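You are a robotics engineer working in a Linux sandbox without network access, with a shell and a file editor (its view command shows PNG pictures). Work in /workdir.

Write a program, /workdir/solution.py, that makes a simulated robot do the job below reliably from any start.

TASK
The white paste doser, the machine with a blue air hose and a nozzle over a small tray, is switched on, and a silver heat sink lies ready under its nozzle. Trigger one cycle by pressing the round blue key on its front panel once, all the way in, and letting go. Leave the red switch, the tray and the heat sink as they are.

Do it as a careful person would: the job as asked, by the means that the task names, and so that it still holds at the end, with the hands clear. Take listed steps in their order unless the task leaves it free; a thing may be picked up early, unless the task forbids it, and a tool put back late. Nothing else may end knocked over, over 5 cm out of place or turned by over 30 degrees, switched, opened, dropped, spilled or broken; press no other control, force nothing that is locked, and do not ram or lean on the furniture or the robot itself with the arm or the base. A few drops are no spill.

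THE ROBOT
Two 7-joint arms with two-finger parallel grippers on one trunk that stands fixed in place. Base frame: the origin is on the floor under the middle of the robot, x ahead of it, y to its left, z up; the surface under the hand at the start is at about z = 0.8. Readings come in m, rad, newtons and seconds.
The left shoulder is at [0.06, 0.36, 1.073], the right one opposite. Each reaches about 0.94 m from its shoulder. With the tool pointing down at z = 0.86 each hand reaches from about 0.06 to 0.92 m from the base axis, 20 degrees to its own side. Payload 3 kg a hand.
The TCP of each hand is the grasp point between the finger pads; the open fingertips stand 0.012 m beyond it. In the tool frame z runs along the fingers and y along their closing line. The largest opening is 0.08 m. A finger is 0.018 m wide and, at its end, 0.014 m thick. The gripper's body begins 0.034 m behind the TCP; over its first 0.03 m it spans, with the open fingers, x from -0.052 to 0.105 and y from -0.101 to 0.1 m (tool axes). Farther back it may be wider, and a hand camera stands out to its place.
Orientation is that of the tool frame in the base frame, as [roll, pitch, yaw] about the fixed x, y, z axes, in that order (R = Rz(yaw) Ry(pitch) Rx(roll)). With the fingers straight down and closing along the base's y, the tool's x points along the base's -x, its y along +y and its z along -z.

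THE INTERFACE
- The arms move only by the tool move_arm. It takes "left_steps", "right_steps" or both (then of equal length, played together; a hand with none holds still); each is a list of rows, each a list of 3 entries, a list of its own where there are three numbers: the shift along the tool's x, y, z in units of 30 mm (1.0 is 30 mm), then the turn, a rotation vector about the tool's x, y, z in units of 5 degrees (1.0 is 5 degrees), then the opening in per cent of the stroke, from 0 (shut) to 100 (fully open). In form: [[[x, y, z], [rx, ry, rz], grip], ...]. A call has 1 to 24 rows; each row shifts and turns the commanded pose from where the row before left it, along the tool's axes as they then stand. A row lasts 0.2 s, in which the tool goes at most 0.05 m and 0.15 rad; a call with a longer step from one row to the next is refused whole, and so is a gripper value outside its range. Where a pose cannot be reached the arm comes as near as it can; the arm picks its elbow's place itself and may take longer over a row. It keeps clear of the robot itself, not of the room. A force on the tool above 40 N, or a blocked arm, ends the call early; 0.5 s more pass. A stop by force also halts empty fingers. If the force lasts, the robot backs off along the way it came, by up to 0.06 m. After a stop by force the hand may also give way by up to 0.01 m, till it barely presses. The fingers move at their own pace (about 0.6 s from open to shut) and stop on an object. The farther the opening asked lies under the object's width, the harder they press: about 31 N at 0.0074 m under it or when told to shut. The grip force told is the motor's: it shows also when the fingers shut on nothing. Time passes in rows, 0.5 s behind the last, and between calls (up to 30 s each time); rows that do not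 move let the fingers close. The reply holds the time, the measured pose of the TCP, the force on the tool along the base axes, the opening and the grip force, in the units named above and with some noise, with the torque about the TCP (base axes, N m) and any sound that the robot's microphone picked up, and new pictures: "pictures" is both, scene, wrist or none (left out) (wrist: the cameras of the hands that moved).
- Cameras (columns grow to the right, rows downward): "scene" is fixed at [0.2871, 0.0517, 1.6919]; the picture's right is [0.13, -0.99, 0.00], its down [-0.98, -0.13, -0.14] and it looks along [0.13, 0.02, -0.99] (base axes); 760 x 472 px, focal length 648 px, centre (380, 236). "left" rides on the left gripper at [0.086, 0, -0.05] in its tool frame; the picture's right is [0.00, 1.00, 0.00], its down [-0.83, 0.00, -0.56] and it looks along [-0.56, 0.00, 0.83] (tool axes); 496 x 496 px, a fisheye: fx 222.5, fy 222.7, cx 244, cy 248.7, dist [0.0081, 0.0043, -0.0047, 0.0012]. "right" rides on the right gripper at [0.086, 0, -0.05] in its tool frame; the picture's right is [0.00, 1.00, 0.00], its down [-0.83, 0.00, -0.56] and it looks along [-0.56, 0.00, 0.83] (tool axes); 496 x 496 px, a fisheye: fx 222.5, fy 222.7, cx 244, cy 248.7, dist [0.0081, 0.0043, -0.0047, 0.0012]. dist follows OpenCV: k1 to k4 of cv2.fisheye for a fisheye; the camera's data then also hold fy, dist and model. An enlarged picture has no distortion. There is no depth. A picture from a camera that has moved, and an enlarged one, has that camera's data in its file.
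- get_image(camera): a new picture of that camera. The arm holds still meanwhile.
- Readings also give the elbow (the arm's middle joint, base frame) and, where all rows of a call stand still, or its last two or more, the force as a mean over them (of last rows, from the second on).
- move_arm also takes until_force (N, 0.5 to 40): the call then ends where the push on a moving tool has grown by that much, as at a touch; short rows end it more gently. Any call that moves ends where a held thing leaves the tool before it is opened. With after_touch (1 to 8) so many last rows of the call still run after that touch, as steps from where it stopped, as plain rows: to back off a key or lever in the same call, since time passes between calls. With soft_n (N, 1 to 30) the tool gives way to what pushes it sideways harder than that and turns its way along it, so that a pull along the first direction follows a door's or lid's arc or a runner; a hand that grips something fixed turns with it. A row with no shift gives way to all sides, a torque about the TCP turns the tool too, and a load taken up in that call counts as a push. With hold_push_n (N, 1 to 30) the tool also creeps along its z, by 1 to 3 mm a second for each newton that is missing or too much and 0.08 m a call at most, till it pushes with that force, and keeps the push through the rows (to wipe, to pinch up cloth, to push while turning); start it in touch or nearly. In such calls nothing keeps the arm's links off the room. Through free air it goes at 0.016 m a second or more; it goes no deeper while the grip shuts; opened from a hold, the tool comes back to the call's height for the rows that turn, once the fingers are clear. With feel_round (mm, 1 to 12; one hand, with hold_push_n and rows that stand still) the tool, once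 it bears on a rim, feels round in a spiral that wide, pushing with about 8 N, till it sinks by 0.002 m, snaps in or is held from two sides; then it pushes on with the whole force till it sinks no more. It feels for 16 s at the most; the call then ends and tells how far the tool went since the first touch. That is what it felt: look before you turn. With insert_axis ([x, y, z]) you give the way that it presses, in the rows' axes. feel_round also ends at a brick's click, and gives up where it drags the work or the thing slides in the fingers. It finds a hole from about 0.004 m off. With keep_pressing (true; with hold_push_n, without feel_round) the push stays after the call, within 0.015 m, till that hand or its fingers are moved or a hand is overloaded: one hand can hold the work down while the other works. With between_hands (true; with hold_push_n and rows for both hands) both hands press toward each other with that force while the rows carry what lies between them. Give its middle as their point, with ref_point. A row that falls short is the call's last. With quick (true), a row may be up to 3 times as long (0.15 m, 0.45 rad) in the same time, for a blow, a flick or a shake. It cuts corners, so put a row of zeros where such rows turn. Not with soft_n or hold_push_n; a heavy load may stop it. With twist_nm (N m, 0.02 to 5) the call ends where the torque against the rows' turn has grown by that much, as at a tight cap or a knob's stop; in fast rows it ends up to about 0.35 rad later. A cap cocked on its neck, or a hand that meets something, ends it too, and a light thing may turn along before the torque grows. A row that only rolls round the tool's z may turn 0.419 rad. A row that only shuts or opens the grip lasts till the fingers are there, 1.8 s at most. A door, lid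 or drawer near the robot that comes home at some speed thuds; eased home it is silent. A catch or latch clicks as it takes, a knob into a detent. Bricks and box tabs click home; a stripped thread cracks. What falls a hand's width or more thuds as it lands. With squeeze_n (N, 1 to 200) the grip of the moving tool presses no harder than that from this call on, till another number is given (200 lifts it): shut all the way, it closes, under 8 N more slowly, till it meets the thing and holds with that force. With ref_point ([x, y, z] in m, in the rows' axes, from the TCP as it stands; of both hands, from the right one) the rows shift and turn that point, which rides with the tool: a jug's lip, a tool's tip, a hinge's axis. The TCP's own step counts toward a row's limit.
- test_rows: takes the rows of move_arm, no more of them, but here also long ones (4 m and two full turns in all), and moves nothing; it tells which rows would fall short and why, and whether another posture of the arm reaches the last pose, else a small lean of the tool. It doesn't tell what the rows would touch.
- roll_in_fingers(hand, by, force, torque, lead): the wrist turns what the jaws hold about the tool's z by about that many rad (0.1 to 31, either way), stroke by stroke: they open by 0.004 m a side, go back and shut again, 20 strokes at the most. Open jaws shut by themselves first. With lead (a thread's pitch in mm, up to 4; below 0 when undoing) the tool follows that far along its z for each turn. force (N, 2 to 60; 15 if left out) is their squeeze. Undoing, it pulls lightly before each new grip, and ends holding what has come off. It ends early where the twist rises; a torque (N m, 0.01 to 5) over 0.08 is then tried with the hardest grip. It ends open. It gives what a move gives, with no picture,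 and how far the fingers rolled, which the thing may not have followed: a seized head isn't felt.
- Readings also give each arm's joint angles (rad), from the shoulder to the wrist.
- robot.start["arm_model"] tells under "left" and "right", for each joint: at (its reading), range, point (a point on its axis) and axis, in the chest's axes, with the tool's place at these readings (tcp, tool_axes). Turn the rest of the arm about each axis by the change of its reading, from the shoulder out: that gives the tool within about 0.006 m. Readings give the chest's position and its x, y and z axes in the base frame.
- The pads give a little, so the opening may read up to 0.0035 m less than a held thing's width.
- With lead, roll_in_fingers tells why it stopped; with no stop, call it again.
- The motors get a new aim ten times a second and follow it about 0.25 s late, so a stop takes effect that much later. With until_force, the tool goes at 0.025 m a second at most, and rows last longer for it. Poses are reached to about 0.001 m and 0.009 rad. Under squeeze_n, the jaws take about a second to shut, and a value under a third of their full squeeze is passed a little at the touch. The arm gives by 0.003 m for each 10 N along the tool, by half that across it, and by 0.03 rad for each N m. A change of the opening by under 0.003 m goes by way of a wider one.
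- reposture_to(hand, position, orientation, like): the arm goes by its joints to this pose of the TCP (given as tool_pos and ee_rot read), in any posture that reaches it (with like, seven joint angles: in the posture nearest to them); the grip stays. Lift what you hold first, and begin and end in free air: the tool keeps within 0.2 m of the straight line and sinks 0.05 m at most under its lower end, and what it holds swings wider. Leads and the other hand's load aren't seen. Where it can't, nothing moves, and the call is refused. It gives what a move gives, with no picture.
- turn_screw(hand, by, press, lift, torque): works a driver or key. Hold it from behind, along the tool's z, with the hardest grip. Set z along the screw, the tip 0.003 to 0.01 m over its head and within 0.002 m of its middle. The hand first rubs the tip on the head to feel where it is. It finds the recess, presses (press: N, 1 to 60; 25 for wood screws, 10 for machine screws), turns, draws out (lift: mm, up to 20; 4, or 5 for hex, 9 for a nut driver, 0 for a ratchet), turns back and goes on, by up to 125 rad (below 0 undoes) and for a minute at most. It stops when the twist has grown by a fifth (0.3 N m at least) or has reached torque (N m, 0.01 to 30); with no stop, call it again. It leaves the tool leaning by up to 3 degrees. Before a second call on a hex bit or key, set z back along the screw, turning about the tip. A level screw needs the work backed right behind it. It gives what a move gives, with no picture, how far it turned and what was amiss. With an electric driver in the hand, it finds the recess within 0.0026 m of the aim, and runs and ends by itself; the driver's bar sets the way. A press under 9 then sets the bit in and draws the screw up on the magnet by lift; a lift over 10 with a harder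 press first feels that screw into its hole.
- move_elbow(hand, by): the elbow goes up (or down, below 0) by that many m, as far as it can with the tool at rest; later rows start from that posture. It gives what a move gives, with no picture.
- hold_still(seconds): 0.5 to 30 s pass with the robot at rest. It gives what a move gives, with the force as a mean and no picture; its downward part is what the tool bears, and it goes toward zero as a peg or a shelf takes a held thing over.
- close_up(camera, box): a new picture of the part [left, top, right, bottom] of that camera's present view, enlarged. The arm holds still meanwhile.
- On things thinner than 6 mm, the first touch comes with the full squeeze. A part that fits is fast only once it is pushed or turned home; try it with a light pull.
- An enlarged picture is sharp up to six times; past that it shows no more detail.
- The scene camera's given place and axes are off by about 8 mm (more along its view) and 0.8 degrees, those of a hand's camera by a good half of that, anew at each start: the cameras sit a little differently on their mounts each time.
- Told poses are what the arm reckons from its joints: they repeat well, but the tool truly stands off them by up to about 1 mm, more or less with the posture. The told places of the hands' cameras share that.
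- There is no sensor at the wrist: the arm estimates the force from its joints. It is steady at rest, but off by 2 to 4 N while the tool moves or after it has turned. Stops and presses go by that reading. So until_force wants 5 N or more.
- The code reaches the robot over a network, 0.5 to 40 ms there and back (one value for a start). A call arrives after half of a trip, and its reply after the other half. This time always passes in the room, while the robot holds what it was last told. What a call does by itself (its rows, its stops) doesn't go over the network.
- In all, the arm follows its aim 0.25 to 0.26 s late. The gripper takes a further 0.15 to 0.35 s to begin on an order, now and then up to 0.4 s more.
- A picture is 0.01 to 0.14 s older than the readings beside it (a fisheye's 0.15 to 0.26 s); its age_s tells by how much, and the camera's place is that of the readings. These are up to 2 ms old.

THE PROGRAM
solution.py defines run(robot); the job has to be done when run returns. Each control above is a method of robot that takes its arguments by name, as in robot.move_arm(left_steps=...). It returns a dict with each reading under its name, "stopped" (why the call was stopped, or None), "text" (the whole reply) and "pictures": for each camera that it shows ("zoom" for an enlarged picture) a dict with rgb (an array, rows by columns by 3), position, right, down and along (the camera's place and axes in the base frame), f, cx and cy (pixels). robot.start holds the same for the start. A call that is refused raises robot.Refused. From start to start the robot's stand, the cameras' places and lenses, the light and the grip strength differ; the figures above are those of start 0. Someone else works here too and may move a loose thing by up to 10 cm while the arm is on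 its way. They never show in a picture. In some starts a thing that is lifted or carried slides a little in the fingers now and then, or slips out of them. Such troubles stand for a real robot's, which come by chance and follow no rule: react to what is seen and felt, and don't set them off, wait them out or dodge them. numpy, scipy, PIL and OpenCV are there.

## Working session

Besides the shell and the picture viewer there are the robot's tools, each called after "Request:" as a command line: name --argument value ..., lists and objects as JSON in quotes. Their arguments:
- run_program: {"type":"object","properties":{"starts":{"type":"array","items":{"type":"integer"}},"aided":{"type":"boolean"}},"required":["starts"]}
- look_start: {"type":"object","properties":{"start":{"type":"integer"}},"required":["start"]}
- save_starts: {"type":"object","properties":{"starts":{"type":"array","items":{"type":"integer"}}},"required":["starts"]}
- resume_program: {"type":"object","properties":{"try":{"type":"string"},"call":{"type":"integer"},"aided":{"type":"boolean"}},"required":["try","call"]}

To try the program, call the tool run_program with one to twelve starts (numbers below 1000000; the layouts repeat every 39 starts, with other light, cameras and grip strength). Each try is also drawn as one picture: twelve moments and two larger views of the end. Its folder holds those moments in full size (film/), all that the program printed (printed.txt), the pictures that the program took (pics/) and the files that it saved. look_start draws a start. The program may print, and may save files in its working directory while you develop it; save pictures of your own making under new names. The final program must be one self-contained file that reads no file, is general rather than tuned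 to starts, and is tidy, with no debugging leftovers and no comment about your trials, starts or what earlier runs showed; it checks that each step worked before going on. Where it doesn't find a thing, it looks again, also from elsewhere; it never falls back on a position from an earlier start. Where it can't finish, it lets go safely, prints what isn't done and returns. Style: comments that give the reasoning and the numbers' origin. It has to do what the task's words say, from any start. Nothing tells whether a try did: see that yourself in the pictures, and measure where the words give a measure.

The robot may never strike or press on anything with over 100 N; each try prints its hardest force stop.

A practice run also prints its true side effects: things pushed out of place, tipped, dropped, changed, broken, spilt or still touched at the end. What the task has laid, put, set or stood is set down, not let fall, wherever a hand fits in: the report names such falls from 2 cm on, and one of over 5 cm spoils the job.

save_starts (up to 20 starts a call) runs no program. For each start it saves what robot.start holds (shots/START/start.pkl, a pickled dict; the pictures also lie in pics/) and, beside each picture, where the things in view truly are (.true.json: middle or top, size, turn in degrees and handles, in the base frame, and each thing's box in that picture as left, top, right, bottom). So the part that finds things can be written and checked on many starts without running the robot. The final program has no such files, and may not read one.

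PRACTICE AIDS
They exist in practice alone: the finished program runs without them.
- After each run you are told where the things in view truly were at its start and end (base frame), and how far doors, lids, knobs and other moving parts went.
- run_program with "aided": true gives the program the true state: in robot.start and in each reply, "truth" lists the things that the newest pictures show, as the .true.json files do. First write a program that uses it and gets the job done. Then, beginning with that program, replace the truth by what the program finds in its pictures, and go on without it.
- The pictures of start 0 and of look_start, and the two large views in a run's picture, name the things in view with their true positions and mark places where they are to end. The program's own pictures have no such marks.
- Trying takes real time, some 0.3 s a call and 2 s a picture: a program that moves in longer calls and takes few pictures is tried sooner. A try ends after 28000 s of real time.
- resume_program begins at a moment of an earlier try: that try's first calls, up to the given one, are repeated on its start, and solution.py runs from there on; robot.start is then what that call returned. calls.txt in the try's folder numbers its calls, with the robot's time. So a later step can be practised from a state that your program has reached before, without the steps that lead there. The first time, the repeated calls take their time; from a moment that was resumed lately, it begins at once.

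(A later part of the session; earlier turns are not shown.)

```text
truly, at the start (base frame, m): paste doser dose key middle [0.534, 0.035, 0.848], slid to -0.0 (shut 0.0, open 0.005); paste doser power switch middle [0.533, -0.013, 0.85], turned to 7.0 degrees (shut -7.0, open 7.0); paste doser slide tray middle [0.626, 0.09, 0.897], slid to 0.0 (shut 0.0, open 0.16); heat sink middle [0.66, 0.09, 0.915], turned 90.0 degrees; copper wire spool middle [0.718, -0.344, 0.957], turned -90.0 degrees; press-fit header middle [0.378, 0.369, 0.825], slid to 0.0 (shut 0.0, open 0.005); coil winder spool turntable middle [0.718, -0.344, 0.936], turned to 0.0 degrees (shut 0.0, open 360.0); coil winder spindle middle [0.62, -0.41, 0.939], turned to -0.0 degrees (shut 0.0, open 360.0); transistor module middle [0.36, -0.21, 0.813], turned -87.0 degrees; header card middle [0.36, 0.41, 0.814], turned -93.0 degrees; bobbin middle [0.37, -0.33, 0.817], turned -84.0 degrees; coil winder zero key middle [0.534, -0.47, 0.86], slid to -0.0 (shut 0.0, open 0.005); coil winder crank middle [0.64, -0.557, 0.949], turned to -0.0 degrees (shut 0.0, open 360.0)
truly, at the end (base frame, m): paste doser dose key middle [0.534, 0.035, 0.848], slid to -0.0 (shut 0.0, open 0.005); paste doser power switch middle [0.533, -0.013, 0.85], turned to 7.0 degrees (shut -7.0, open 7.0); paste doser slide tray middle [0.626, 0.09, 0.897], slid to 0.0 (shut 0.0, open 0.16); transistor module middle [0.36, -0.21, 0.813], turned -87.0 degrees; coil winder spindle middle [0.62, -0.41, 0.939], turned to -0.0 degrees (shut 0.0, open 360.0); heat sink middle [0.66, 0.09, 0.915], turned 90.0 degrees; coil winder zero key middle [0.534, -0.47, 0.86], slid to -0.0 (shut 0.0, open 0.005); bobbin middle [0.37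, -0.33, 0.817], turned -84.0 degrees; coil winder crank middle [0.64, -0.557, 0.949], turned to -0.0 degrees (shut 0.0, open 360.0); wiping cloth middle [0.373, -0.552, 0.801], its own corners [[0.277, -0.467, 0.803], [0.287, -0.643, 0.801], [0.464, -0.635, 0.801], [0.454, -0.458, 0.801]], 100% lying open; copper wire spool middle [0.718, -0.344, 0.957], turned -90.0 degrees; coil winder spool turntable middle [0.718, -0.344, 0.936], turned to 0.0 degrees (shut 0.0, open 360.0); press-fit header middle [0.378, 0.369, 0.825], slid to 0.0 (shut 0.0, open 0.005); header card middle [0.36, 0.41, 0.814], turned -93.0 degrees
truly, parts that move: paste doser dose key slides from 0 (shut) to 5 (open) mm: -0 at the start, -0 to 5 on the way, -0 at the end; paste doser power switch turns from -7 (shut) to 7 (open) degrees: 7 at the start, 7 to 7 on the way, 7 at the end; paste doser slide tray slides from 0 (shut) to 160 (open) mm: 0 at the start, 0 to 0 on the way, 0 at the end; press-fit header slides from 0 (shut) to 5 (open) mm: 0 at the start, 0 to 0 on the way, 0 at the end; coil winder spool turntable turns from 0 (shut) to 360 (open) degrees: 0 at the start, 0 to 0 on the way, 0 at the end; coil winder spindle turns from 0 (shut) to 360 (open) degrees: -0 at the start, -0 to -0 on the way, -0 at the end; coil winder zero key slides from 0 (shut) to 5 (open) mm: -0 at the start, -0 to -0 on the way, -0 at the end; coil winder crank turns from 0 (shut) to 360 (open) degrees: -0 at the start, -0 to -0 on the way, -0 at the end
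Done: the blue key was pressed once, to its stop, and let go.

start 202: the program ran to its end; ended at 37 s after 40 calls; force stops 0; side effects: none; picture: runs/014_start202/film.png
truly, at the start (base frame, m): paste doser dose key middle [0.534, 0.035, 0.848], slid to -0.0 (shut 0.0, open 0.005); coil winder spindle middle [0.62, -0.41, 0.939], turned to -0.0 degrees (shut 0.0, open 360.0); copper wire spool middle [0.718, -0.344, 0.957], turned -90.0 degrees; coil winder spool turntable middle [0.718, -0.344, 0.936], turned to 0.0 degrees (shut 0.0, open 360.0); paste doser slide tray middle [0.626, 0.09, 0.897], slid to 0.0 (shut 0.0, open 0.16); heat sink middle [0.66, 0.09, 0.915], turned 90.0 degrees; transistor module middle [0.36, -0.21, 0.813], turned -87.0 degrees; press-fit header middle [0.378, 0.369, 0.825], slid to 0.0 (shut 0.0, open 0.005); coil winder zero key middle [0.534, -0.47, 0.86], slid to -0.0 (shut 0.0, open 0.005); paste doser power switch middle [0.533, -0.013, 0.85], turned to 7.0 degrees (shut -7.0, open 7.0); bobbin middle [0.37, -0.33, 0.817], turned -84.0 degrees; header card middle [0.36, 0.41, 0.814], turned -93.0 degrees; coil winder crank middle [0.64, -0.557, 0.949], turned to -0.0 degrees (shut 0.0, open 360.0); wiping cloth middle [0.373, -0.552, 0.801], its own corners [[0.277, -0.467, 0.803], [0.287, -0.643, 0.801], [0.464, -0.635, 0.801], [0.454, -0.458, 0.801]], 100% lying open; arbor press ram middle [0.63, 0.67, 1.007], slid to -0.0 (shut 0.0, open 0.055)
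truly, at the end (base frame, m): paste doser dose key middle [0.534, 0.035, 0.848], slid to -0.0 (shut 0.0, open 0.005); paste doser power switch middle [0.533, -0.013, 0.85], turned to 7.0 degrees (shut -7.0, open 7.0); paste doser slide tray middle [0.626, 0.09, 0.897], slid to 0.0 (shut 0.0, open 0.16); transistor module middle [0.36, -0.21, 0.813], turned -87.0 degrees; coil winder spindle middle [0.62, -0.41, 0.939], turned to -0.0 degrees (shut 0.0, open 360.0); heat sink middle [0.66, 0.09, 0.915], turned 90.0 degrees; coil winder zero key middle [0.534, -0.47, 0.86], slid to -0.0 (shut 0.0, open 0.005); bobbin middle [0.37, -0.33, 0.817], turned -84.0 degrees; coil winder crank middle [0.64, -0.557, 0.949], turned to -0.0 degrees (shut 0.0, open 360.0); wiping cloth middle [0.373, -0.552, 0.801], its own corners [[0.277, -0.467, 0.803], [0.287, -0.643, 0.801], [0.464, -0.635, 0.801], [0.454, -0.458, 0.801]], 100% lying open; copper wire spool middle [0.718, -0.344, 0.957], turned -90.0 degrees; coil winder spool turntable middle [0.718, -0.344, 0.936], turned to 0.0 degrees (shut 0.0, open 360.0); press-fit header middle [0.378, 0.369, 0.825], slid to 0.0 (shut 0.0, open 0.005); header card middle [0.36, 0.41, 0.814], turned -93.0 degrees
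truly, parts that move: paste doser dose key slides from 0 (shut) to 5 (open) mm: -0 at the start, -0 to 5 on the way, -0 at the end; coil winder spindle turns from 0 (shut) to 360 (open) degrees: -0 at the start, -0 to -0 on the way, -0 at the end; coil winder spool turntable turns from 0 (shut) to 360 (open) degrees: 0 at the start, 0 to 0 on the way, 0 at the end; paste doser slide tray slides from 0 (shut) to 160 (open) mm: 0 at the start, 0 to 0 on the way, 0 at the end; press-fit header slides from 0 (shut) to 5 (open) mm: 0 at the start, 0 to 0 on the way, 0 at the end; coil winder zero key slides from 0 (shut) to 5 (open) mm: -0 at the start, -0 to -0 on the way, -0 at the end; paste doser power switch turns from -7 (shut) to 7 (open) degrees: 7 at the start, 7 to 7 on the way, 7 at the end; coil winder crank turns from 0 (shut) to 360 (open) degrees: -0 at the start, -0 to -0 on the way, -0 at the end
Done: the blue key was pressed once, to its stop, and let go.

start 10: the program ran to its end; ended at 37 s after 40 calls; force stops 0; side effects: none; picture: runs/014_start10/film.png
truly, at the start (base frame, m): paste doser dose key middle [0.534, 0.035, 0.848], slid to -0.0 (shut 0.0, open 0.005); paste doser slide tray middle [0.626, 0.09, 0.897], slid to 0.0 (shut 0.0, open 0.16); heat sink middle [0.66, 0.09, 0.915], turned 90.0 degrees; copper wire spool middle [0.718, -0.344, 0.957], turned -90.0 degrees; coil winder spindle middle [0.62, -0.41, 0.939], turned to -0.0 degrees (shut 0.0, open 360.0); coil winder spool turntable middle [0.718, -0.344, 0.936], turned to 0.0 degrees (shut 0.0, open 360.0); paste doser power switch middle [0.533, -0.013, 0.85], turned to 7.0 degrees (shut -7.0, open 7.0); press-fit header middle [0.378, 0.369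, 0.825], slid to 0.0 (shut 0.0, open 0.005); transistor module middle [0.36, -0.21, 0.813], turned -87.0 degrees; bobbin middle [0.37, -0.33, 0.817], turned -84.0 degrees; header card middle [0.36, 0.41, 0.814], turned -93.0 degrees; coil winder zero key middle [0.534, -0.47, 0.86], slid to -0.0 (shut 0.0, open 0.005); arbor press lever middle [0.627, 0.551, 1.178], turned to -0.0 degrees (shut 0.0, open 75.0); coil winder crank middle [0.64, -0.557, 0.949], turned to -0.0 degrees (shut 0.0, open 360.0); arbor press ram middle [0.63, 0.67, 1.007], slid to -0.0 (shut 0.0, open 0.055)
truly, at the end (base frame, m): paste doser dose key middle [0.534, 0.035, 0.848], slid to -0.0 (shut 0.0, open 0.005); paste doser power switch middle [0.533, -0.013, 0.85], turned to 7.0 degrees (shut -7.0, open 7.0); paste doser slide tray middle [0.626, 0.09, 0.897], slid to 0.0 (shut 0.0, open 0.16); transistor module middle [0.36, -0.21, 0.813], turned -87.0 degrees; coil winder spindle middle [0.62, -0.41, 0.939], turned to -0.0 degrees (shut 0.0, open 360.0); heat sink middle [0.66, 0.09, 0.915], turned 90.0 degrees; coil winder zero key middle [0.534, -0.47, 0.86], slid to -0.0 (shut 0.0, open 0.005); bobbin middle [0.37, -0.33, 0.817], turned -84.0 degrees; coil winder crank middle [0.64, -0.557, 0.949], turned to -0.0 degrees (shut 0.0, open 360.0); wiping cloth middle [0.373, -0.552, 0.801], its own corners [[0.277, -0.467, 0.803], [0.287, -0.643, 0.801], [0.464, -0.635, 0.801], [0.454, -0.458, 0.801]], 100% lying open; copper wire spool middle [0.718, -0.344, 0.957], turned -90.0 degrees; coil winder spool turntable middle [0.718, -0.344, 0.936], turned to 0.0 degrees (shut 0.0, open 360.0); press-fit header middle [0.378, 0.369, 0.825], slid to 0.0 (shut 0.0, open 0.005); header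 card middle [0.36, 0.41, 0.814], turned -93.0 degrees
truly, parts that move: paste doser dose key slides from 0 (shut) to 5 (open) mm: -0 at the start, -0 to 5 on the way, -0 at the end; paste doser slide tray slides from 0 (shut) to 160 (open) mm: 0 at the start, 0 to 0 on the way, 0 at the end; coil winder spindle turns from 0 (shut) to 360 (open) degrees: -0 at the start, -0 to -0 on the way, -0 at the end; coil winder spool turntable turns from 0 (shut) to 360 (open) degrees: 0 at the start, 0 to 0 on the way, 0 at the end; paste doser power switch turns from -7 (shut) to 7 (open) degrees: 7 at the start, 7 to 7 on the way, 7 at the end; press-fit header slides from 0 (shut) to 5 (open) mm: 0 at the start, 0 to 0 on the way, 0 at the end; coil winder zero key slides from 0 (shut) to 5 (open) mm: -0 at the start, -0 to -0 on the way, -0 at the end; arbor press lever turns from 0 (shut) to 75 (open) degrees: -0 at the start, -0 to -0 on the way, -0 at the end
Done: the blue key was pressed once, to its stop, and let go.

start 808: the program ran to its end; ended at 37 s after 40 calls; force stops 0; side effects: none; picture: runs/014_start808/film.png
truly, at the start (base frame, m): paste doser dose key middle [0.534, -0.015, 0.848], slid to -0.0 (shut 0.0, open 0.005); heat sink middle [0.66, 0.04, 0.915], turned 90.0 degrees; paste doser slide tray middle [0.626, 0.04, 0.897], slid to 0.0 (shut 0.0, open 0.16); coil winder spindle middle [0.62, -0.46, 0.939], turned to -0.0 degrees (shut 0.0, open 360.0); transistor module middle [0.36, -0.26, 0.813], turned -87.0 degrees; bobbin middle [0.37, -0.38, 0.817], turned -84.0 degrees; copper wire spool middle [0.718, -0.394, 0.957], turned -90.0 degrees; coil winder spool turntable middle [0.718, -0.394, 0.936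], turned to 0.0 degrees (shut 0.0, open 360.0); paste doser power switch middle [0.533, -0.063, 0.85], turned to 7.0 degrees (shut -7.0, open 7.0); coil winder zero key middle [0.534, -0.52, 0.86], slid to -0.0 (shut 0.0, open 0.005); press-fit header middle [0.378, 0.319, 0.825], slid to 0.0 (shut 0.0, open 0.005); header card middle [0.36, 0.36, 0.814], turned -93.0 degrees; arbor press ram middle [0.63, 0.62, 1.007], slid to -0.0 (shut 0.0, open 0.055); coil winder crank middle [0.64, -0.608, 0.949], turned to -0.0 degrees (shut 0.0, open 360.0); arbor press slide tray middle [0.602, 0.62, 0.877], slid to 0.0 (shut 0.0, open 0.17); wiping cloth middle [0.373, -0.602, 0.801], its own corners [[0.277, -0.517, 0.803], [0.287, -0.694, 0.801], [0.464, -0.685, 0.801], [0.454, -0.508, 0.801]], 100% lying open
truly, at the end (base frame, m): paste doser dose key middle [0.534, -0.015, 0.848], slid to -0.0 (shut 0.0, open 0.005); paste doser power switch middle [0.533, -0.063, 0.85], turned to 7.0 degrees (shut -7.0, open 7.0); paste doser slide tray middle [0.626, 0.04, 0.897], slid to 0.0 (shut 0.0, open 0.16); transistor module middle [0.36, -0.26, 0.813], turned -87.0 degrees; coil winder spindle middle [0.62, -0.46, 0.939], turned to -0.0 degrees (shut 0.0, open 360.0); heat sink middle [0.66, 0.04, 0.915], turned 90.0 degrees; bobbin middle [0.37, -0.38, 0.817], turned -84.0 degrees; coil winder zero key middle [0.534, -0.52, 0.86], slid to -0.0 (shut 0.0, open 0.005); copper wire spool middle [0.718, -0.394, 0.957], turned -90.0 degrees; coil winder crank middle [0.64, -0.608, 0.949], turned to -0.0 degrees (shut 0.0, open 360.0); coil winder spool turntable middle [0.718, -0.394, 0.936], turned to 0.0 degrees (shut 0.0, open 360.0); wiping cloth middle [0.373, -0.602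, 0.801], its own corners [[0.277, -0.517, 0.803], [0.287, -0.694, 0.801], [0.464, -0.685, 0.801], [0.454, -0.508, 0.801]], 100% lying open; press-fit header middle [0.378, 0.319, 0.825], slid to 0.0 (shut 0.0, open 0.005); header card middle [0.36, 0.36, 0.814], turned -93.0 degrees
truly, parts that move: paste doser dose key slides from 0 (shut) to 5 (open) mm: -0 at the start, -0 to 5 on the way, -0 at the end; paste doser slide tray slides from 0 (shut) to 160 (open) mm: 0 at the start, 0 to 0 on the way, 0 at the end; coil winder spindle turns from 0 (shut) to 360 (open) degrees: -0 at the start, -0 to -0 on the way, -0 at the end; coil winder spool turntable turns from 0 (shut) to 360 (open) degrees: 0 at the start, 0 to 0 on the way, 0 at the end; paste doser power switch turns from -7 (shut) to 7 (open) degrees: 7 at the start, 7 to 7 on the way, 7 at the end; coil winder zero key slides from 0 (shut) to 5 (open) mm: -0 at the start, -0 to -0 on the way, -0 at the end; press-fit header slides from 0 (shut) to 5 (open) mm: 0 at the start, 0 to 0 on the way, 0 at the end; arbor press ram slides from 0 (shut) to 55 (open) mm: -0 at the start, -0 to -0 on the way, -0 at the end
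Done: the blue key was pressed once, to its stop, and let go.

start 1616: the program ran to its end; ended at 36 s after 40 calls; force stops 0; side effects: none; picture: runs/014_start1616/film.png
truly, at the start (base frame, m): paste doser dose key middle [0.534, -0.015, 0.848], slid to -0.0 (shut 0.0, open 0.005); heat sink middle [0.66, 0.04, 0.915], turned 90.0 degrees; paste doser slide tray middle [0.626, 0.04, 0.897], slid to 0.0 (shut 0.0, open 0.16); paste doser power switch middle [0.533, -0.063, 0.85], turned to 7.0 degrees (shut -7.0, open 7.0); coil winder spindle middle [0.62, -0.46, 0.939], turned to -0.0 degrees (shut 0.0, open 360.0); copper wire spool middle [0.718, -0.394, 0.957], turned -90.0 degrees; transistor module middle [0.36, -0.26, 0.813], turned -87.0 degrees; coil winder spool turntable middle [0.718, -0.394, 0.936], turned to 0.0 degrees (shut 0.0, open 360.0); press-fit header middle [0.378, 0.319, 0.825], slid to 0.0 (shut 0.0, open 0.005); bobbin middle [0.37, -0.38, 0.817], turned -84.0 degrees; header card middle [0.36, 0.36, 0.814], turned -93.0 degrees; coil winder zero key middle [0.534, -0.52, 0.86], slid to -0.0 (shut 0.0, open 0.005); coil winder crank middle [0.64, -0.608, 0.949], turned to -0.0 degrees (shut 0.0, open 360.0); arbor press slide tray middle [0.602, 0.62, 0.877], slid to 0.0 (shut 0.0, open 0.17)
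truly, at the end (base frame, m): paste doser dose key middle [0.534, -0.015, 0.848], slid to -0.0 (shut 0.0, open 0.005); paste doser power switch middle [0.533, -0.063, 0.85], turned to 7.0 degrees (shut -7.0, open 7.0); paste doser slide tray middle [0.626, 0.04, 0.897], slid to 0.0 (shut 0.0, open 0.16); transistor module middle [0.36, -0.26, 0.813], turned -87.0 degrees; coil winder spindle middle [0.62, -0.46, 0.939], turned to -0.0 degrees (shut 0.0, open 360.0); heat sink middle [0.66, 0.04, 0.915], turned 90.0 degrees; bobbin middle [0.37, -0.38, 0.817], turned -84.0 degrees; coil winder zero key middle [0.534, -0.52, 0.86], slid to -0.0 (shut 0.0, open 0.005); copper wire spool middle [0.718, -0.394, 0.957], turned -90.0 degrees; coil winder crank middle [0.64, -0.608, 0.949], turned to -0.0 degrees (shut 0.0, open 360.0); coil winder spool turntable middle [0.718, -0.394, 0.936], turned to 0.0 degrees (shut 0.0, open 360.0); wiping cloth middle [0.373, -0.602, 0.801], its own corners [[0.277, -0.517, 0.803], [0.287, -0.694, 0.801], [0.464, -0.685, 0.801], [0.454, -0.508, 0.801]], 100% lying open; press-fit header middle [0.378, 0.319, 0.825], slid to 0.0 (shut 0.0, open 0.005); header card middle [0.36, 0.36, 0.814], turned -93.0 degrees
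truly, parts that move: paste doser dose key slides from 0 (shut) to 5 (open) mm: -0 at the start, -0 to 5 on the way, -0 at the end; paste doser slide tray slides from 0 (shut) to 160 (open) mm: 0 at the start, 0 to 0 on the way, 0 at the end; paste doser power switch turns from -7 (shut) to 7 (open) degrees: 7 at the start, 7 to 7 on the way, 7 at the end; coil winder spindle turns from 0 (shut) to 360 (open) degrees: -0 at the start, -0 to -0 on the way, -0 at the end; coil winder spool turntable turns from 0 (shut) to 360 (open) degrees: 0 at the start, 0 to 0 on the way, 0 at the end; press-fit header slides from 0 (shut) to 5 (open) mm: 0 at the start, 0 to 0 on the way, 0 at the end; coil winder zero key slides from 0 (shut) to 5 (open) mm: -0 at the start, -0 to -0 on the way, -0 at the end; coil winder crank turns from 0 (shut) to 360 (open) degrees: -0 at the start, -0 to -0 on the way, -0 at the end
Done: the blue key was pressed once, to its stop, and let go.

start 6: the program ran to its end; ended at 37 s after 40 calls; force stops 0; side effects: none; picture: runs/014_start6/film.png
truly, at the start (base frame, m): paste doser dose key middle [0.584, 0.085, 0.848], slid to -0.0 (shut 0.0, open 0.005); paste doser power switch middle [0.583, 0.037, 0.85], turned to 7.0 degrees (shut -7.0, open 7.0); transistor module middle [0.41, -0.16, 0.813], turned -87.0 degrees; paste doser slide tray middle [0.676, 0.14, 0.897], slid to 0.0 (shut 0.0, open 0.16); press-fit header middle [0.428, 0.419, 0.825], slid to 0.0 (shut 0.0, open 0.005); heat sink middle [0.71, 0.14, 0.915], turned 90.0 degrees; header card middle [0.41, 0.46, 0.814], turned -93.0 degrees; bobbin middle [0.42, -0.28, 0.817], turned -84.0 degrees; coil winder spindle middle [0.67, -0.36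, 0.939], turned to -0.0 degrees (shut 0.0, open 360.0); copper wire spool middle [0.768, -0.294, 0.957], turned -90.0 degrees; coil winder spool turntable middle [0.768, -0.294, 0.936], turned to 0.0 degrees (shut 0.0, open 360.0); coil winder zero key middle [0.584, -0.42, 0.86], slid to -0.0 (shut 0.0, open 0.005)
truly, at the end (base frame, m): paste doser dose key middle [0.584, 0.085, 0.848], slid to -0.0 (shut 0.0, open 0.005); paste doser power switch middle [0.583, 0.037, 0.85], turned to 7.0 degrees (shut -7.0, open 7.0); paste doser slide tray middle [0.676, 0.14, 0.897], slid to 0.0 (shut 0.0, open 0.16); transistor module middle [0.41, -0.16, 0.813], turned -87.0 degrees; heat sink middle [0.71, 0.14, 0.915], turned 90.0 degrees; coil winder zero key middle [0.584, -0.42, 0.86], slid to -0.0 (shut 0.0, open 0.005); bobbin middle [0.42, -0.28, 0.817], turned -84.0 degrees; coil winder spindle middle [0.67, -0.36, 0.939], turned to -0.0 degrees (shut 0.0, open 360.0); wiping cloth middle [0.423, -0.502, 0.801], its own corners [[0.327, -0.417, 0.803], [0.337, -0.594, 0.801], [0.514, -0.585, 0.801], [0.504, -0.408, 0.801]], 100% lying open; coil winder crank middle [0.69, -0.508, 0.949], turned to -0.0 degrees (shut 0.0, open 360.0); press-fit header middle [0.428, 0.419, 0.825], slid to 0.0 (shut 0.0, open 0.005); copper wire spool middle [0.768, -0.294, 0.957], turned -90.0 degrees; coil winder spool turntable middle [0.768, -0.294, 0.936], turned to 0.0 degrees (shut 0.0, open 360.0); header card middle [0.41, 0.46, 0.814], turned -93.0 degrees
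truly, parts that move: paste doser dose key slides from 0 (shut) to 5 (open) mm: -0 at the start, -0 to 5 on the way, -0 at the end; paste doser power switch turns from -7 (shut) to 7 (open) degrees: 7 at the start, 7 to 7 on the way, 7 at the end; paste doser slide tray slides from 0 (shut) to 160 (open) mm: 0 at the start, 0 to 0 on the way, 0 at the end; press-fit header slides from 0 (shut) to 5 (open) mm: 0 at the start, 0 to 0 on the way, 0 at the end; coil winder spindle turns from 0 (shut) to 360 (open) degrees: -0 at the start, -0 to -0 on the way, -0 at the end; coil winder spool turntable turns from 0 (shut) to 360 (open) degrees: 0 at the start, 0 to 0 on the way, 0 at the end; coil winder zero key slides from 0 (shut) to 5 (open) mm: -0 at the start, -0 to -0 on the way, -0 at the end; coil winder crank turns from 0 (shut) to 360 (open) degrees: -0 at the start, -0 to -0 on the way, -0 at the end
Done: the blue key was pressed once, to its stop, and let go.

start 34: the program ran to its end; ended at 37 s after 40 calls; force stops 0; side effects: none; picture: runs/014_start34/film.png
truly, at the start (base frame, m): paste doser dose key middle [0.584, 0.035, 0.848], slid to -0.0 (shut 0.0, open 0.005); copper wire spool middle [0.768, -0.344, 0.957], turned -90.0 degrees; coil winder spindle middle [0.67, -0.41, 0.939], turned to -0.0 degrees (shut 0.0, open 360.0); coil winder spool turntable middle [0.768, -0.344, 0.936], turned to 0.0 degrees (shut 0.0, open 360.0); press-fit header middle [0.428, 0.369, 0.825], slid to 0.0 (shut 0.0, open 0.005); coil winder zero key middle [0.584, -0.47, 0.86], slid to -0.0 (shut 0.0, open 0.005); header card middle [0.41, 0.41, 0.814], turned -93.0 degrees; paste doser slide tray middle [0.676, 0.09, 0.897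], slid to 0.0 (shut 0.0, open 0.16); paste doser power switch middle [0.583, -0.013, 0.85], turned to 7.0 degrees (shut -7.0, open 7.0); bobbin middle [0.42, -0.33, 0.817], turned -84.0 degrees; heat sink middle [0.71, 0.09, 0.915], turned 90.0 degrees; transistor module middle [0.41, -0.21, 0.813], turned -87.0 degrees; coil winder crank middle [0.69, -0.557, 0.949], turned to -0.0 degrees (shut 0.0, open 360.0); arbor press ram middle [0.68, 0.67, 1.007], slid to -0.0 (shut 0.0, open 0.055); wiping cloth middle [0.423, -0.552, 0.801], its own corners [[0.327, -0.467, 0.803], [0.337, -0.643, 0.801], [0.514, -0.634, 0.801], [0.504, -0.458, 0.801]], 100% lying open; arbor press slide tray middle [0.651, 0.67, 0.877], slid to 0.0 (shut 0.0, open 0.17)
truly, at the end (base frame, m): paste doser dose key middle [0.584, 0.035, 0.848], slid to -0.0 (shut 0.0, open 0.005); paste doser power switch middle [0.583, -0.013, 0.85], turned to 7.0 degrees (shut -7.0, open 7.0); paste doser slide tray middle [0.676, 0.09, 0.897], slid to 0.0 (shut 0.0, open 0.16); transistor module middle [0.41, -0.21, 0.813], turned -87.0 degrees; heat sink middle [0.71, 0.09, 0.915], turned 90.0 degrees; bobbin middle [0.42, -0.33, 0.817], turned -84.0 degrees; coil winder spindle middle [0.67, -0.41, 0.939], turned to -0.0 degrees (shut 0.0, open 360.0); coil winder zero key middle [0.584, -0.47, 0.86], slid to -0.0 (shut 0.0, open 0.005); wiping cloth middle [0.423, -0.552, 0.801], its own corners [[0.327, -0.467, 0.803], [0.337, -0.643, 0.801], [0.514, -0.634, 0.801], [0.504, -0.458, 0.801]], 100% lying open; coil winder crank middle [0.69, -0.557, 0.949], turned to -0.0 degrees (shut 0.0, open 360.0); press-fit header middle [0.428, 0.369, 0.825], slid to 0.0 (shut 0.0, open 0.005); copper wire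 spool middle [0.768, -0.344, 0.957], turned -90.0 degrees; coil winder spool turntable middle [0.768, -0.344, 0.936], turned to 0.0 degrees (shut 0.0, open 360.0); header card middle [0.41, 0.41, 0.814], turned -93.0 degrees
truly, parts that move: paste doser dose key slides from 0 (shut) to 5 (open) mm: -0 at the start, -0 to 5 on the way, -0 at the end; coil winder spindle turns from 0 (shut) to 360 (open) degrees: -0 at the start, -0 to -0 on the way, -0 at the end; coil winder spool turntable turns from 0 (shut) to 360 (open) degrees: 0 at the start, 0 to 0 on the way, 0 at the end; press-fit header slides from 0 (shut) to 5 (open) mm: 0 at the start, 0 to 0 on the way, 0 at the end; coil winder zero key slides from 0 (shut) to 5 (open) mm: -0 at the start, -0 to -0 on the way, -0 at the end; paste doser slide tray slides from 0 (shut) to 160 (open) mm: 0 at the start, 0 to 0 on the way, 0 at the end; paste doser power switch turns from -7 (shut) to 7 (open) degrees: 7 at the start, 7 to 7 on the way, 7 at the end; coil winder crank turns from 0 (shut) to 360 (open) degrees: -0 at the start, -0 to -0 on the way, -0 at the end
Done: the blue key was pressed once, to its stop, and let go.

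start 37: the program ran to its end; ended at 39 s after 40 calls; force stops 0; side effects: none; picture: runs/014_start37/film.png
truly, at the start (base frame, m): paste doser dose key middle [0.834, -0.015, 0.848], slid to -0.0 (shut 0.0, open 0.005); transistor module middle [0.66, -0.26, 0.813], turned -87.0 degrees; bobbin middle [0.67, -0.38, 0.817], turned -84.0 degrees; paste doser power switch middle [0.833, -0.063, 0.85], turned to 7.0 degrees (shut -7.0, open 7.0); press-fit header middle [0.678, 0.319, 0.825], slid to 0.0 (shut 0.0, open 0.005); header card middle [0.66, 0.36, 0.814], turned -93.0 degrees; coil winder spindle middle [0.92, -0.46, 0.939], turned to -0.0 degrees (shut 0.0, open 360.0); coil winder zero key middle [0.834, -0.52, 0.86], slid to -0.0 (shut 0.0, open 0.005); wiping cloth middle [0.673, -0.602, 0.801], its own corners [[0.577, -0.517, 0.803], [0.587, -0.693, 0.801], [0.764, -0.684, 0.801], [0.754, -0.508, 0.801]], 100% lying open; paste doser slide tray middle [0.926, 0.04, 0.897], slid to 0.0 (shut 0.0, open 0.16); copper wire spool middle [1.018, -0.394, 0.957], turned -90.0 degrees; coil winder spool turntable middle [1.018, -0.394, 0.936], turned to 0.0 degrees (shut 0.0, open 360.0); heat sink middle [0.96, 0.04, 0.915], turned 90.0 degrees
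truly, at the end (base frame, m): paste doser dose key middle [0.834, -0.015, 0.848], slid to -0.0 (shut 0.0, open 0.005); paste doser power switch middle [0.833, -0.063, 0.85], turned to 7.0 degrees (shut -7.0, open 7.0); paste doser slide tray middle [0.926, 0.04, 0.897], slid to 0.0 (shut 0.0, open 0.16); transistor module middle [0.66, -0.26, 0.813], turned -87.0 degrees; heat sink middle [0.96, 0.04, 0.915], turned 90.0 degrees; bobbin middle [0.67, -0.38, 0.817], turned -84.0 degrees; press-fit header middle [0.678, 0.319, 0.825], slid to 0.0 (shut 0.0, open 0.005); header card middle [0.66, 0.36, 0.814], turned -93.0 degrees
truly, parts that move: paste doser dose key slides from 0 (shut) to 5 (open) mm: -0 at the start, -0 to 5 on the way, -0 at the end; paste doser power switch turns from -7 (shut) to 7 (open) degrees: 7 at the start, 7 to 7 on the way, 7 at the end; press-fit header slides from 0 (shut) to 5 (open) mm: 0 at the start, 0 to 0 on the way, 0 at the end; coil winder spindle turns from 0 (shut) to 360 (open) degrees: -0 at the start, -0 to -0 on the way, -0 at the end; coil winder zero key slides from 0 (shut) to 5 (open) mm: -0 at the start, -0 to -0 on the way, -0 at the end; paste doser slide tray slides from 0 (shut) to 160 (open) mm: 0 at the start, 0 to 0 on the way, 0 at the end; coil winder spool turntable turns from 0 (shut) to 360 (open) degrees: 0 at the start, 0 to 0 on the way, 0 at the end
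Done: the blue key was pressed once, to its stop, and let go.

start 53: the program ran to its end; ended at 39 s after 40 calls; force stops 0; side effects: none; picture: runs/014_start53/film.png
truly, at the start (base frame, m): paste doser dose key middle [0.834, -0.015, 0.848], slid to -0.0 (shut 0.0, open 0.005); transistor module middle [0.66, -0.26, 0.813], turned -87.0 degrees; bobbin middle [0.67, -0.38, 0.817], turned -84.0 degrees; press-fit header middle [0.678, 0.319, 0.825], slid to 0.0 (shut 0.0, open 0.005); header card middle [0.66, 0.36, 0.814], turned -93.0 degrees; paste doser power switch middle [0.833, -0.063, 0.85], turned to 7.0 degrees (shut -7.0, open 7.0); paste doser slide tray middle [0.926, 0.04, 0.897], slid to 0.0 (shut 0.0, open 0.16); heat sink middle [0.96, 0.04, 0.915], turned 90.0 degrees; coil winder zero key middle [0.834, -0.52, 0.86], slid to -0.0 (shut 0.0, open 0.005); coil winder spindle middle [0.92, -0.46, 0.939], turned to -0.0 degrees (shut 0.0, open 360.0); wiping cloth middle [0.673, -0.602, 0.801], its own corners [[0.577, -0.517, 0.803], [0.587, -0.693, 0.801], [0.764, -0.684, 0.801], [0.754, -0.508, 0.801]], 100% lying open
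truly, at the end (base frame, m): paste doser dose key middle [0.834, -0.015, 0.848], slid to -0.0 (shut 0.0, open 0.005); paste doser power switch middle [0.833, -0.063, 0.85], turned to 7.0 degrees (shut -7.0, open 7.0); paste doser slide tray middle [0.926, 0.04, 0.897], slid to 0.0 (shut 0.0, open 0.16); transistor module middle [0.66, -0.26, 0.813], turned -87.0 degrees; heat sink middle [0.96, 0.04, 0.915], turned 90.0 degrees; bobbin middle [0.67, -0.38, 0.817], turned -84.0 degrees; press-fit header middle [0.678, 0.319, 0.825], slid to 0.0 (shut 0.0, open 0.005); header card middle [0.66, 0.36, 0.814], turned -93.0 degrees
truly, parts that move: paste doser dose key slides from 0 (shut) to 5 (open) mm: -0 at the start, -0 to 5 on the way, -0 at the end; press-fit header slides from 0 (shut) to 5 (open) mm: 0 at the start, 0 to 0 on the way, 0 at the end; paste doser power switch turns from -7 (shut) to 7 (open) degrees: 7 at the start, 7 to 7 on the way, 7 at the end; paste doser slide tray slides from 0 (shut) to 160 (open) mm: 0 at the start, 0 to 0 on the way, 0 at the end; coil winder zero key slides from 0 (shut) to 5 (open) mm: -0 at the start, -0 to -0 on the way, -0 at the end; coil winder spindle turns from 0 (shut) to 360 (open) degrees: -0 at the start, -0 to -0 on the way, -0 at the end; coil winder spool turntable turns from 0 (shut) to 360 (open) degrees: 0 at the start, 0 to 0 on the way, 0 at the end
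Done: the blue key was pressed once, to its stop, and let go.
```

```bash
cd /workdir && ls runs/014_start27/pics | grep png; tail -9 runs/014_start27/calls.txt | cut -c1-200; python3 - <<'EOF'
import glob,cv2,numpy as np
T=[]
for d in sorted(glob.glob('runs/014_*')):
    f=sorted(glob.glob(d+'/pics/*left.png'))[-2:]
    ims=[cv2.resize(cv2.imread(x)[40:330,40:460],(336,232),interpolation=cv2.INTER_AREA) for x in f]
    t=np.hstack(ims);cv2.putText(t,d[9:],(4,16),0,0.55,(0,255,255),2);T.append(t)
cv2.imwrite('final_a.png',np.vstack([np.hstack(T[i:i+3]) for i in range(0,12,3)]))
EOF
```

```text
000_left.png
000_right.png
000_scene.png
012_left.png
015_left.png
019_left.png
022_left.png
023_zoom.png
024_zoom.png
028_left.png
029_zoom.png
030_zoom.png
033_left.png
034_zoom.png
035_zoom.png
040_left.png
045_left.png
32 30.4 s move_arm
33 32.5 s move_arm
34 33.5 s hold_still
35 35.9 s move_arm
36 37.4 s move_arm
37 38.3 s move_arm
38 39.3 s hold_still
39 39.3 s get_image
40 40.5 s move_arm
```

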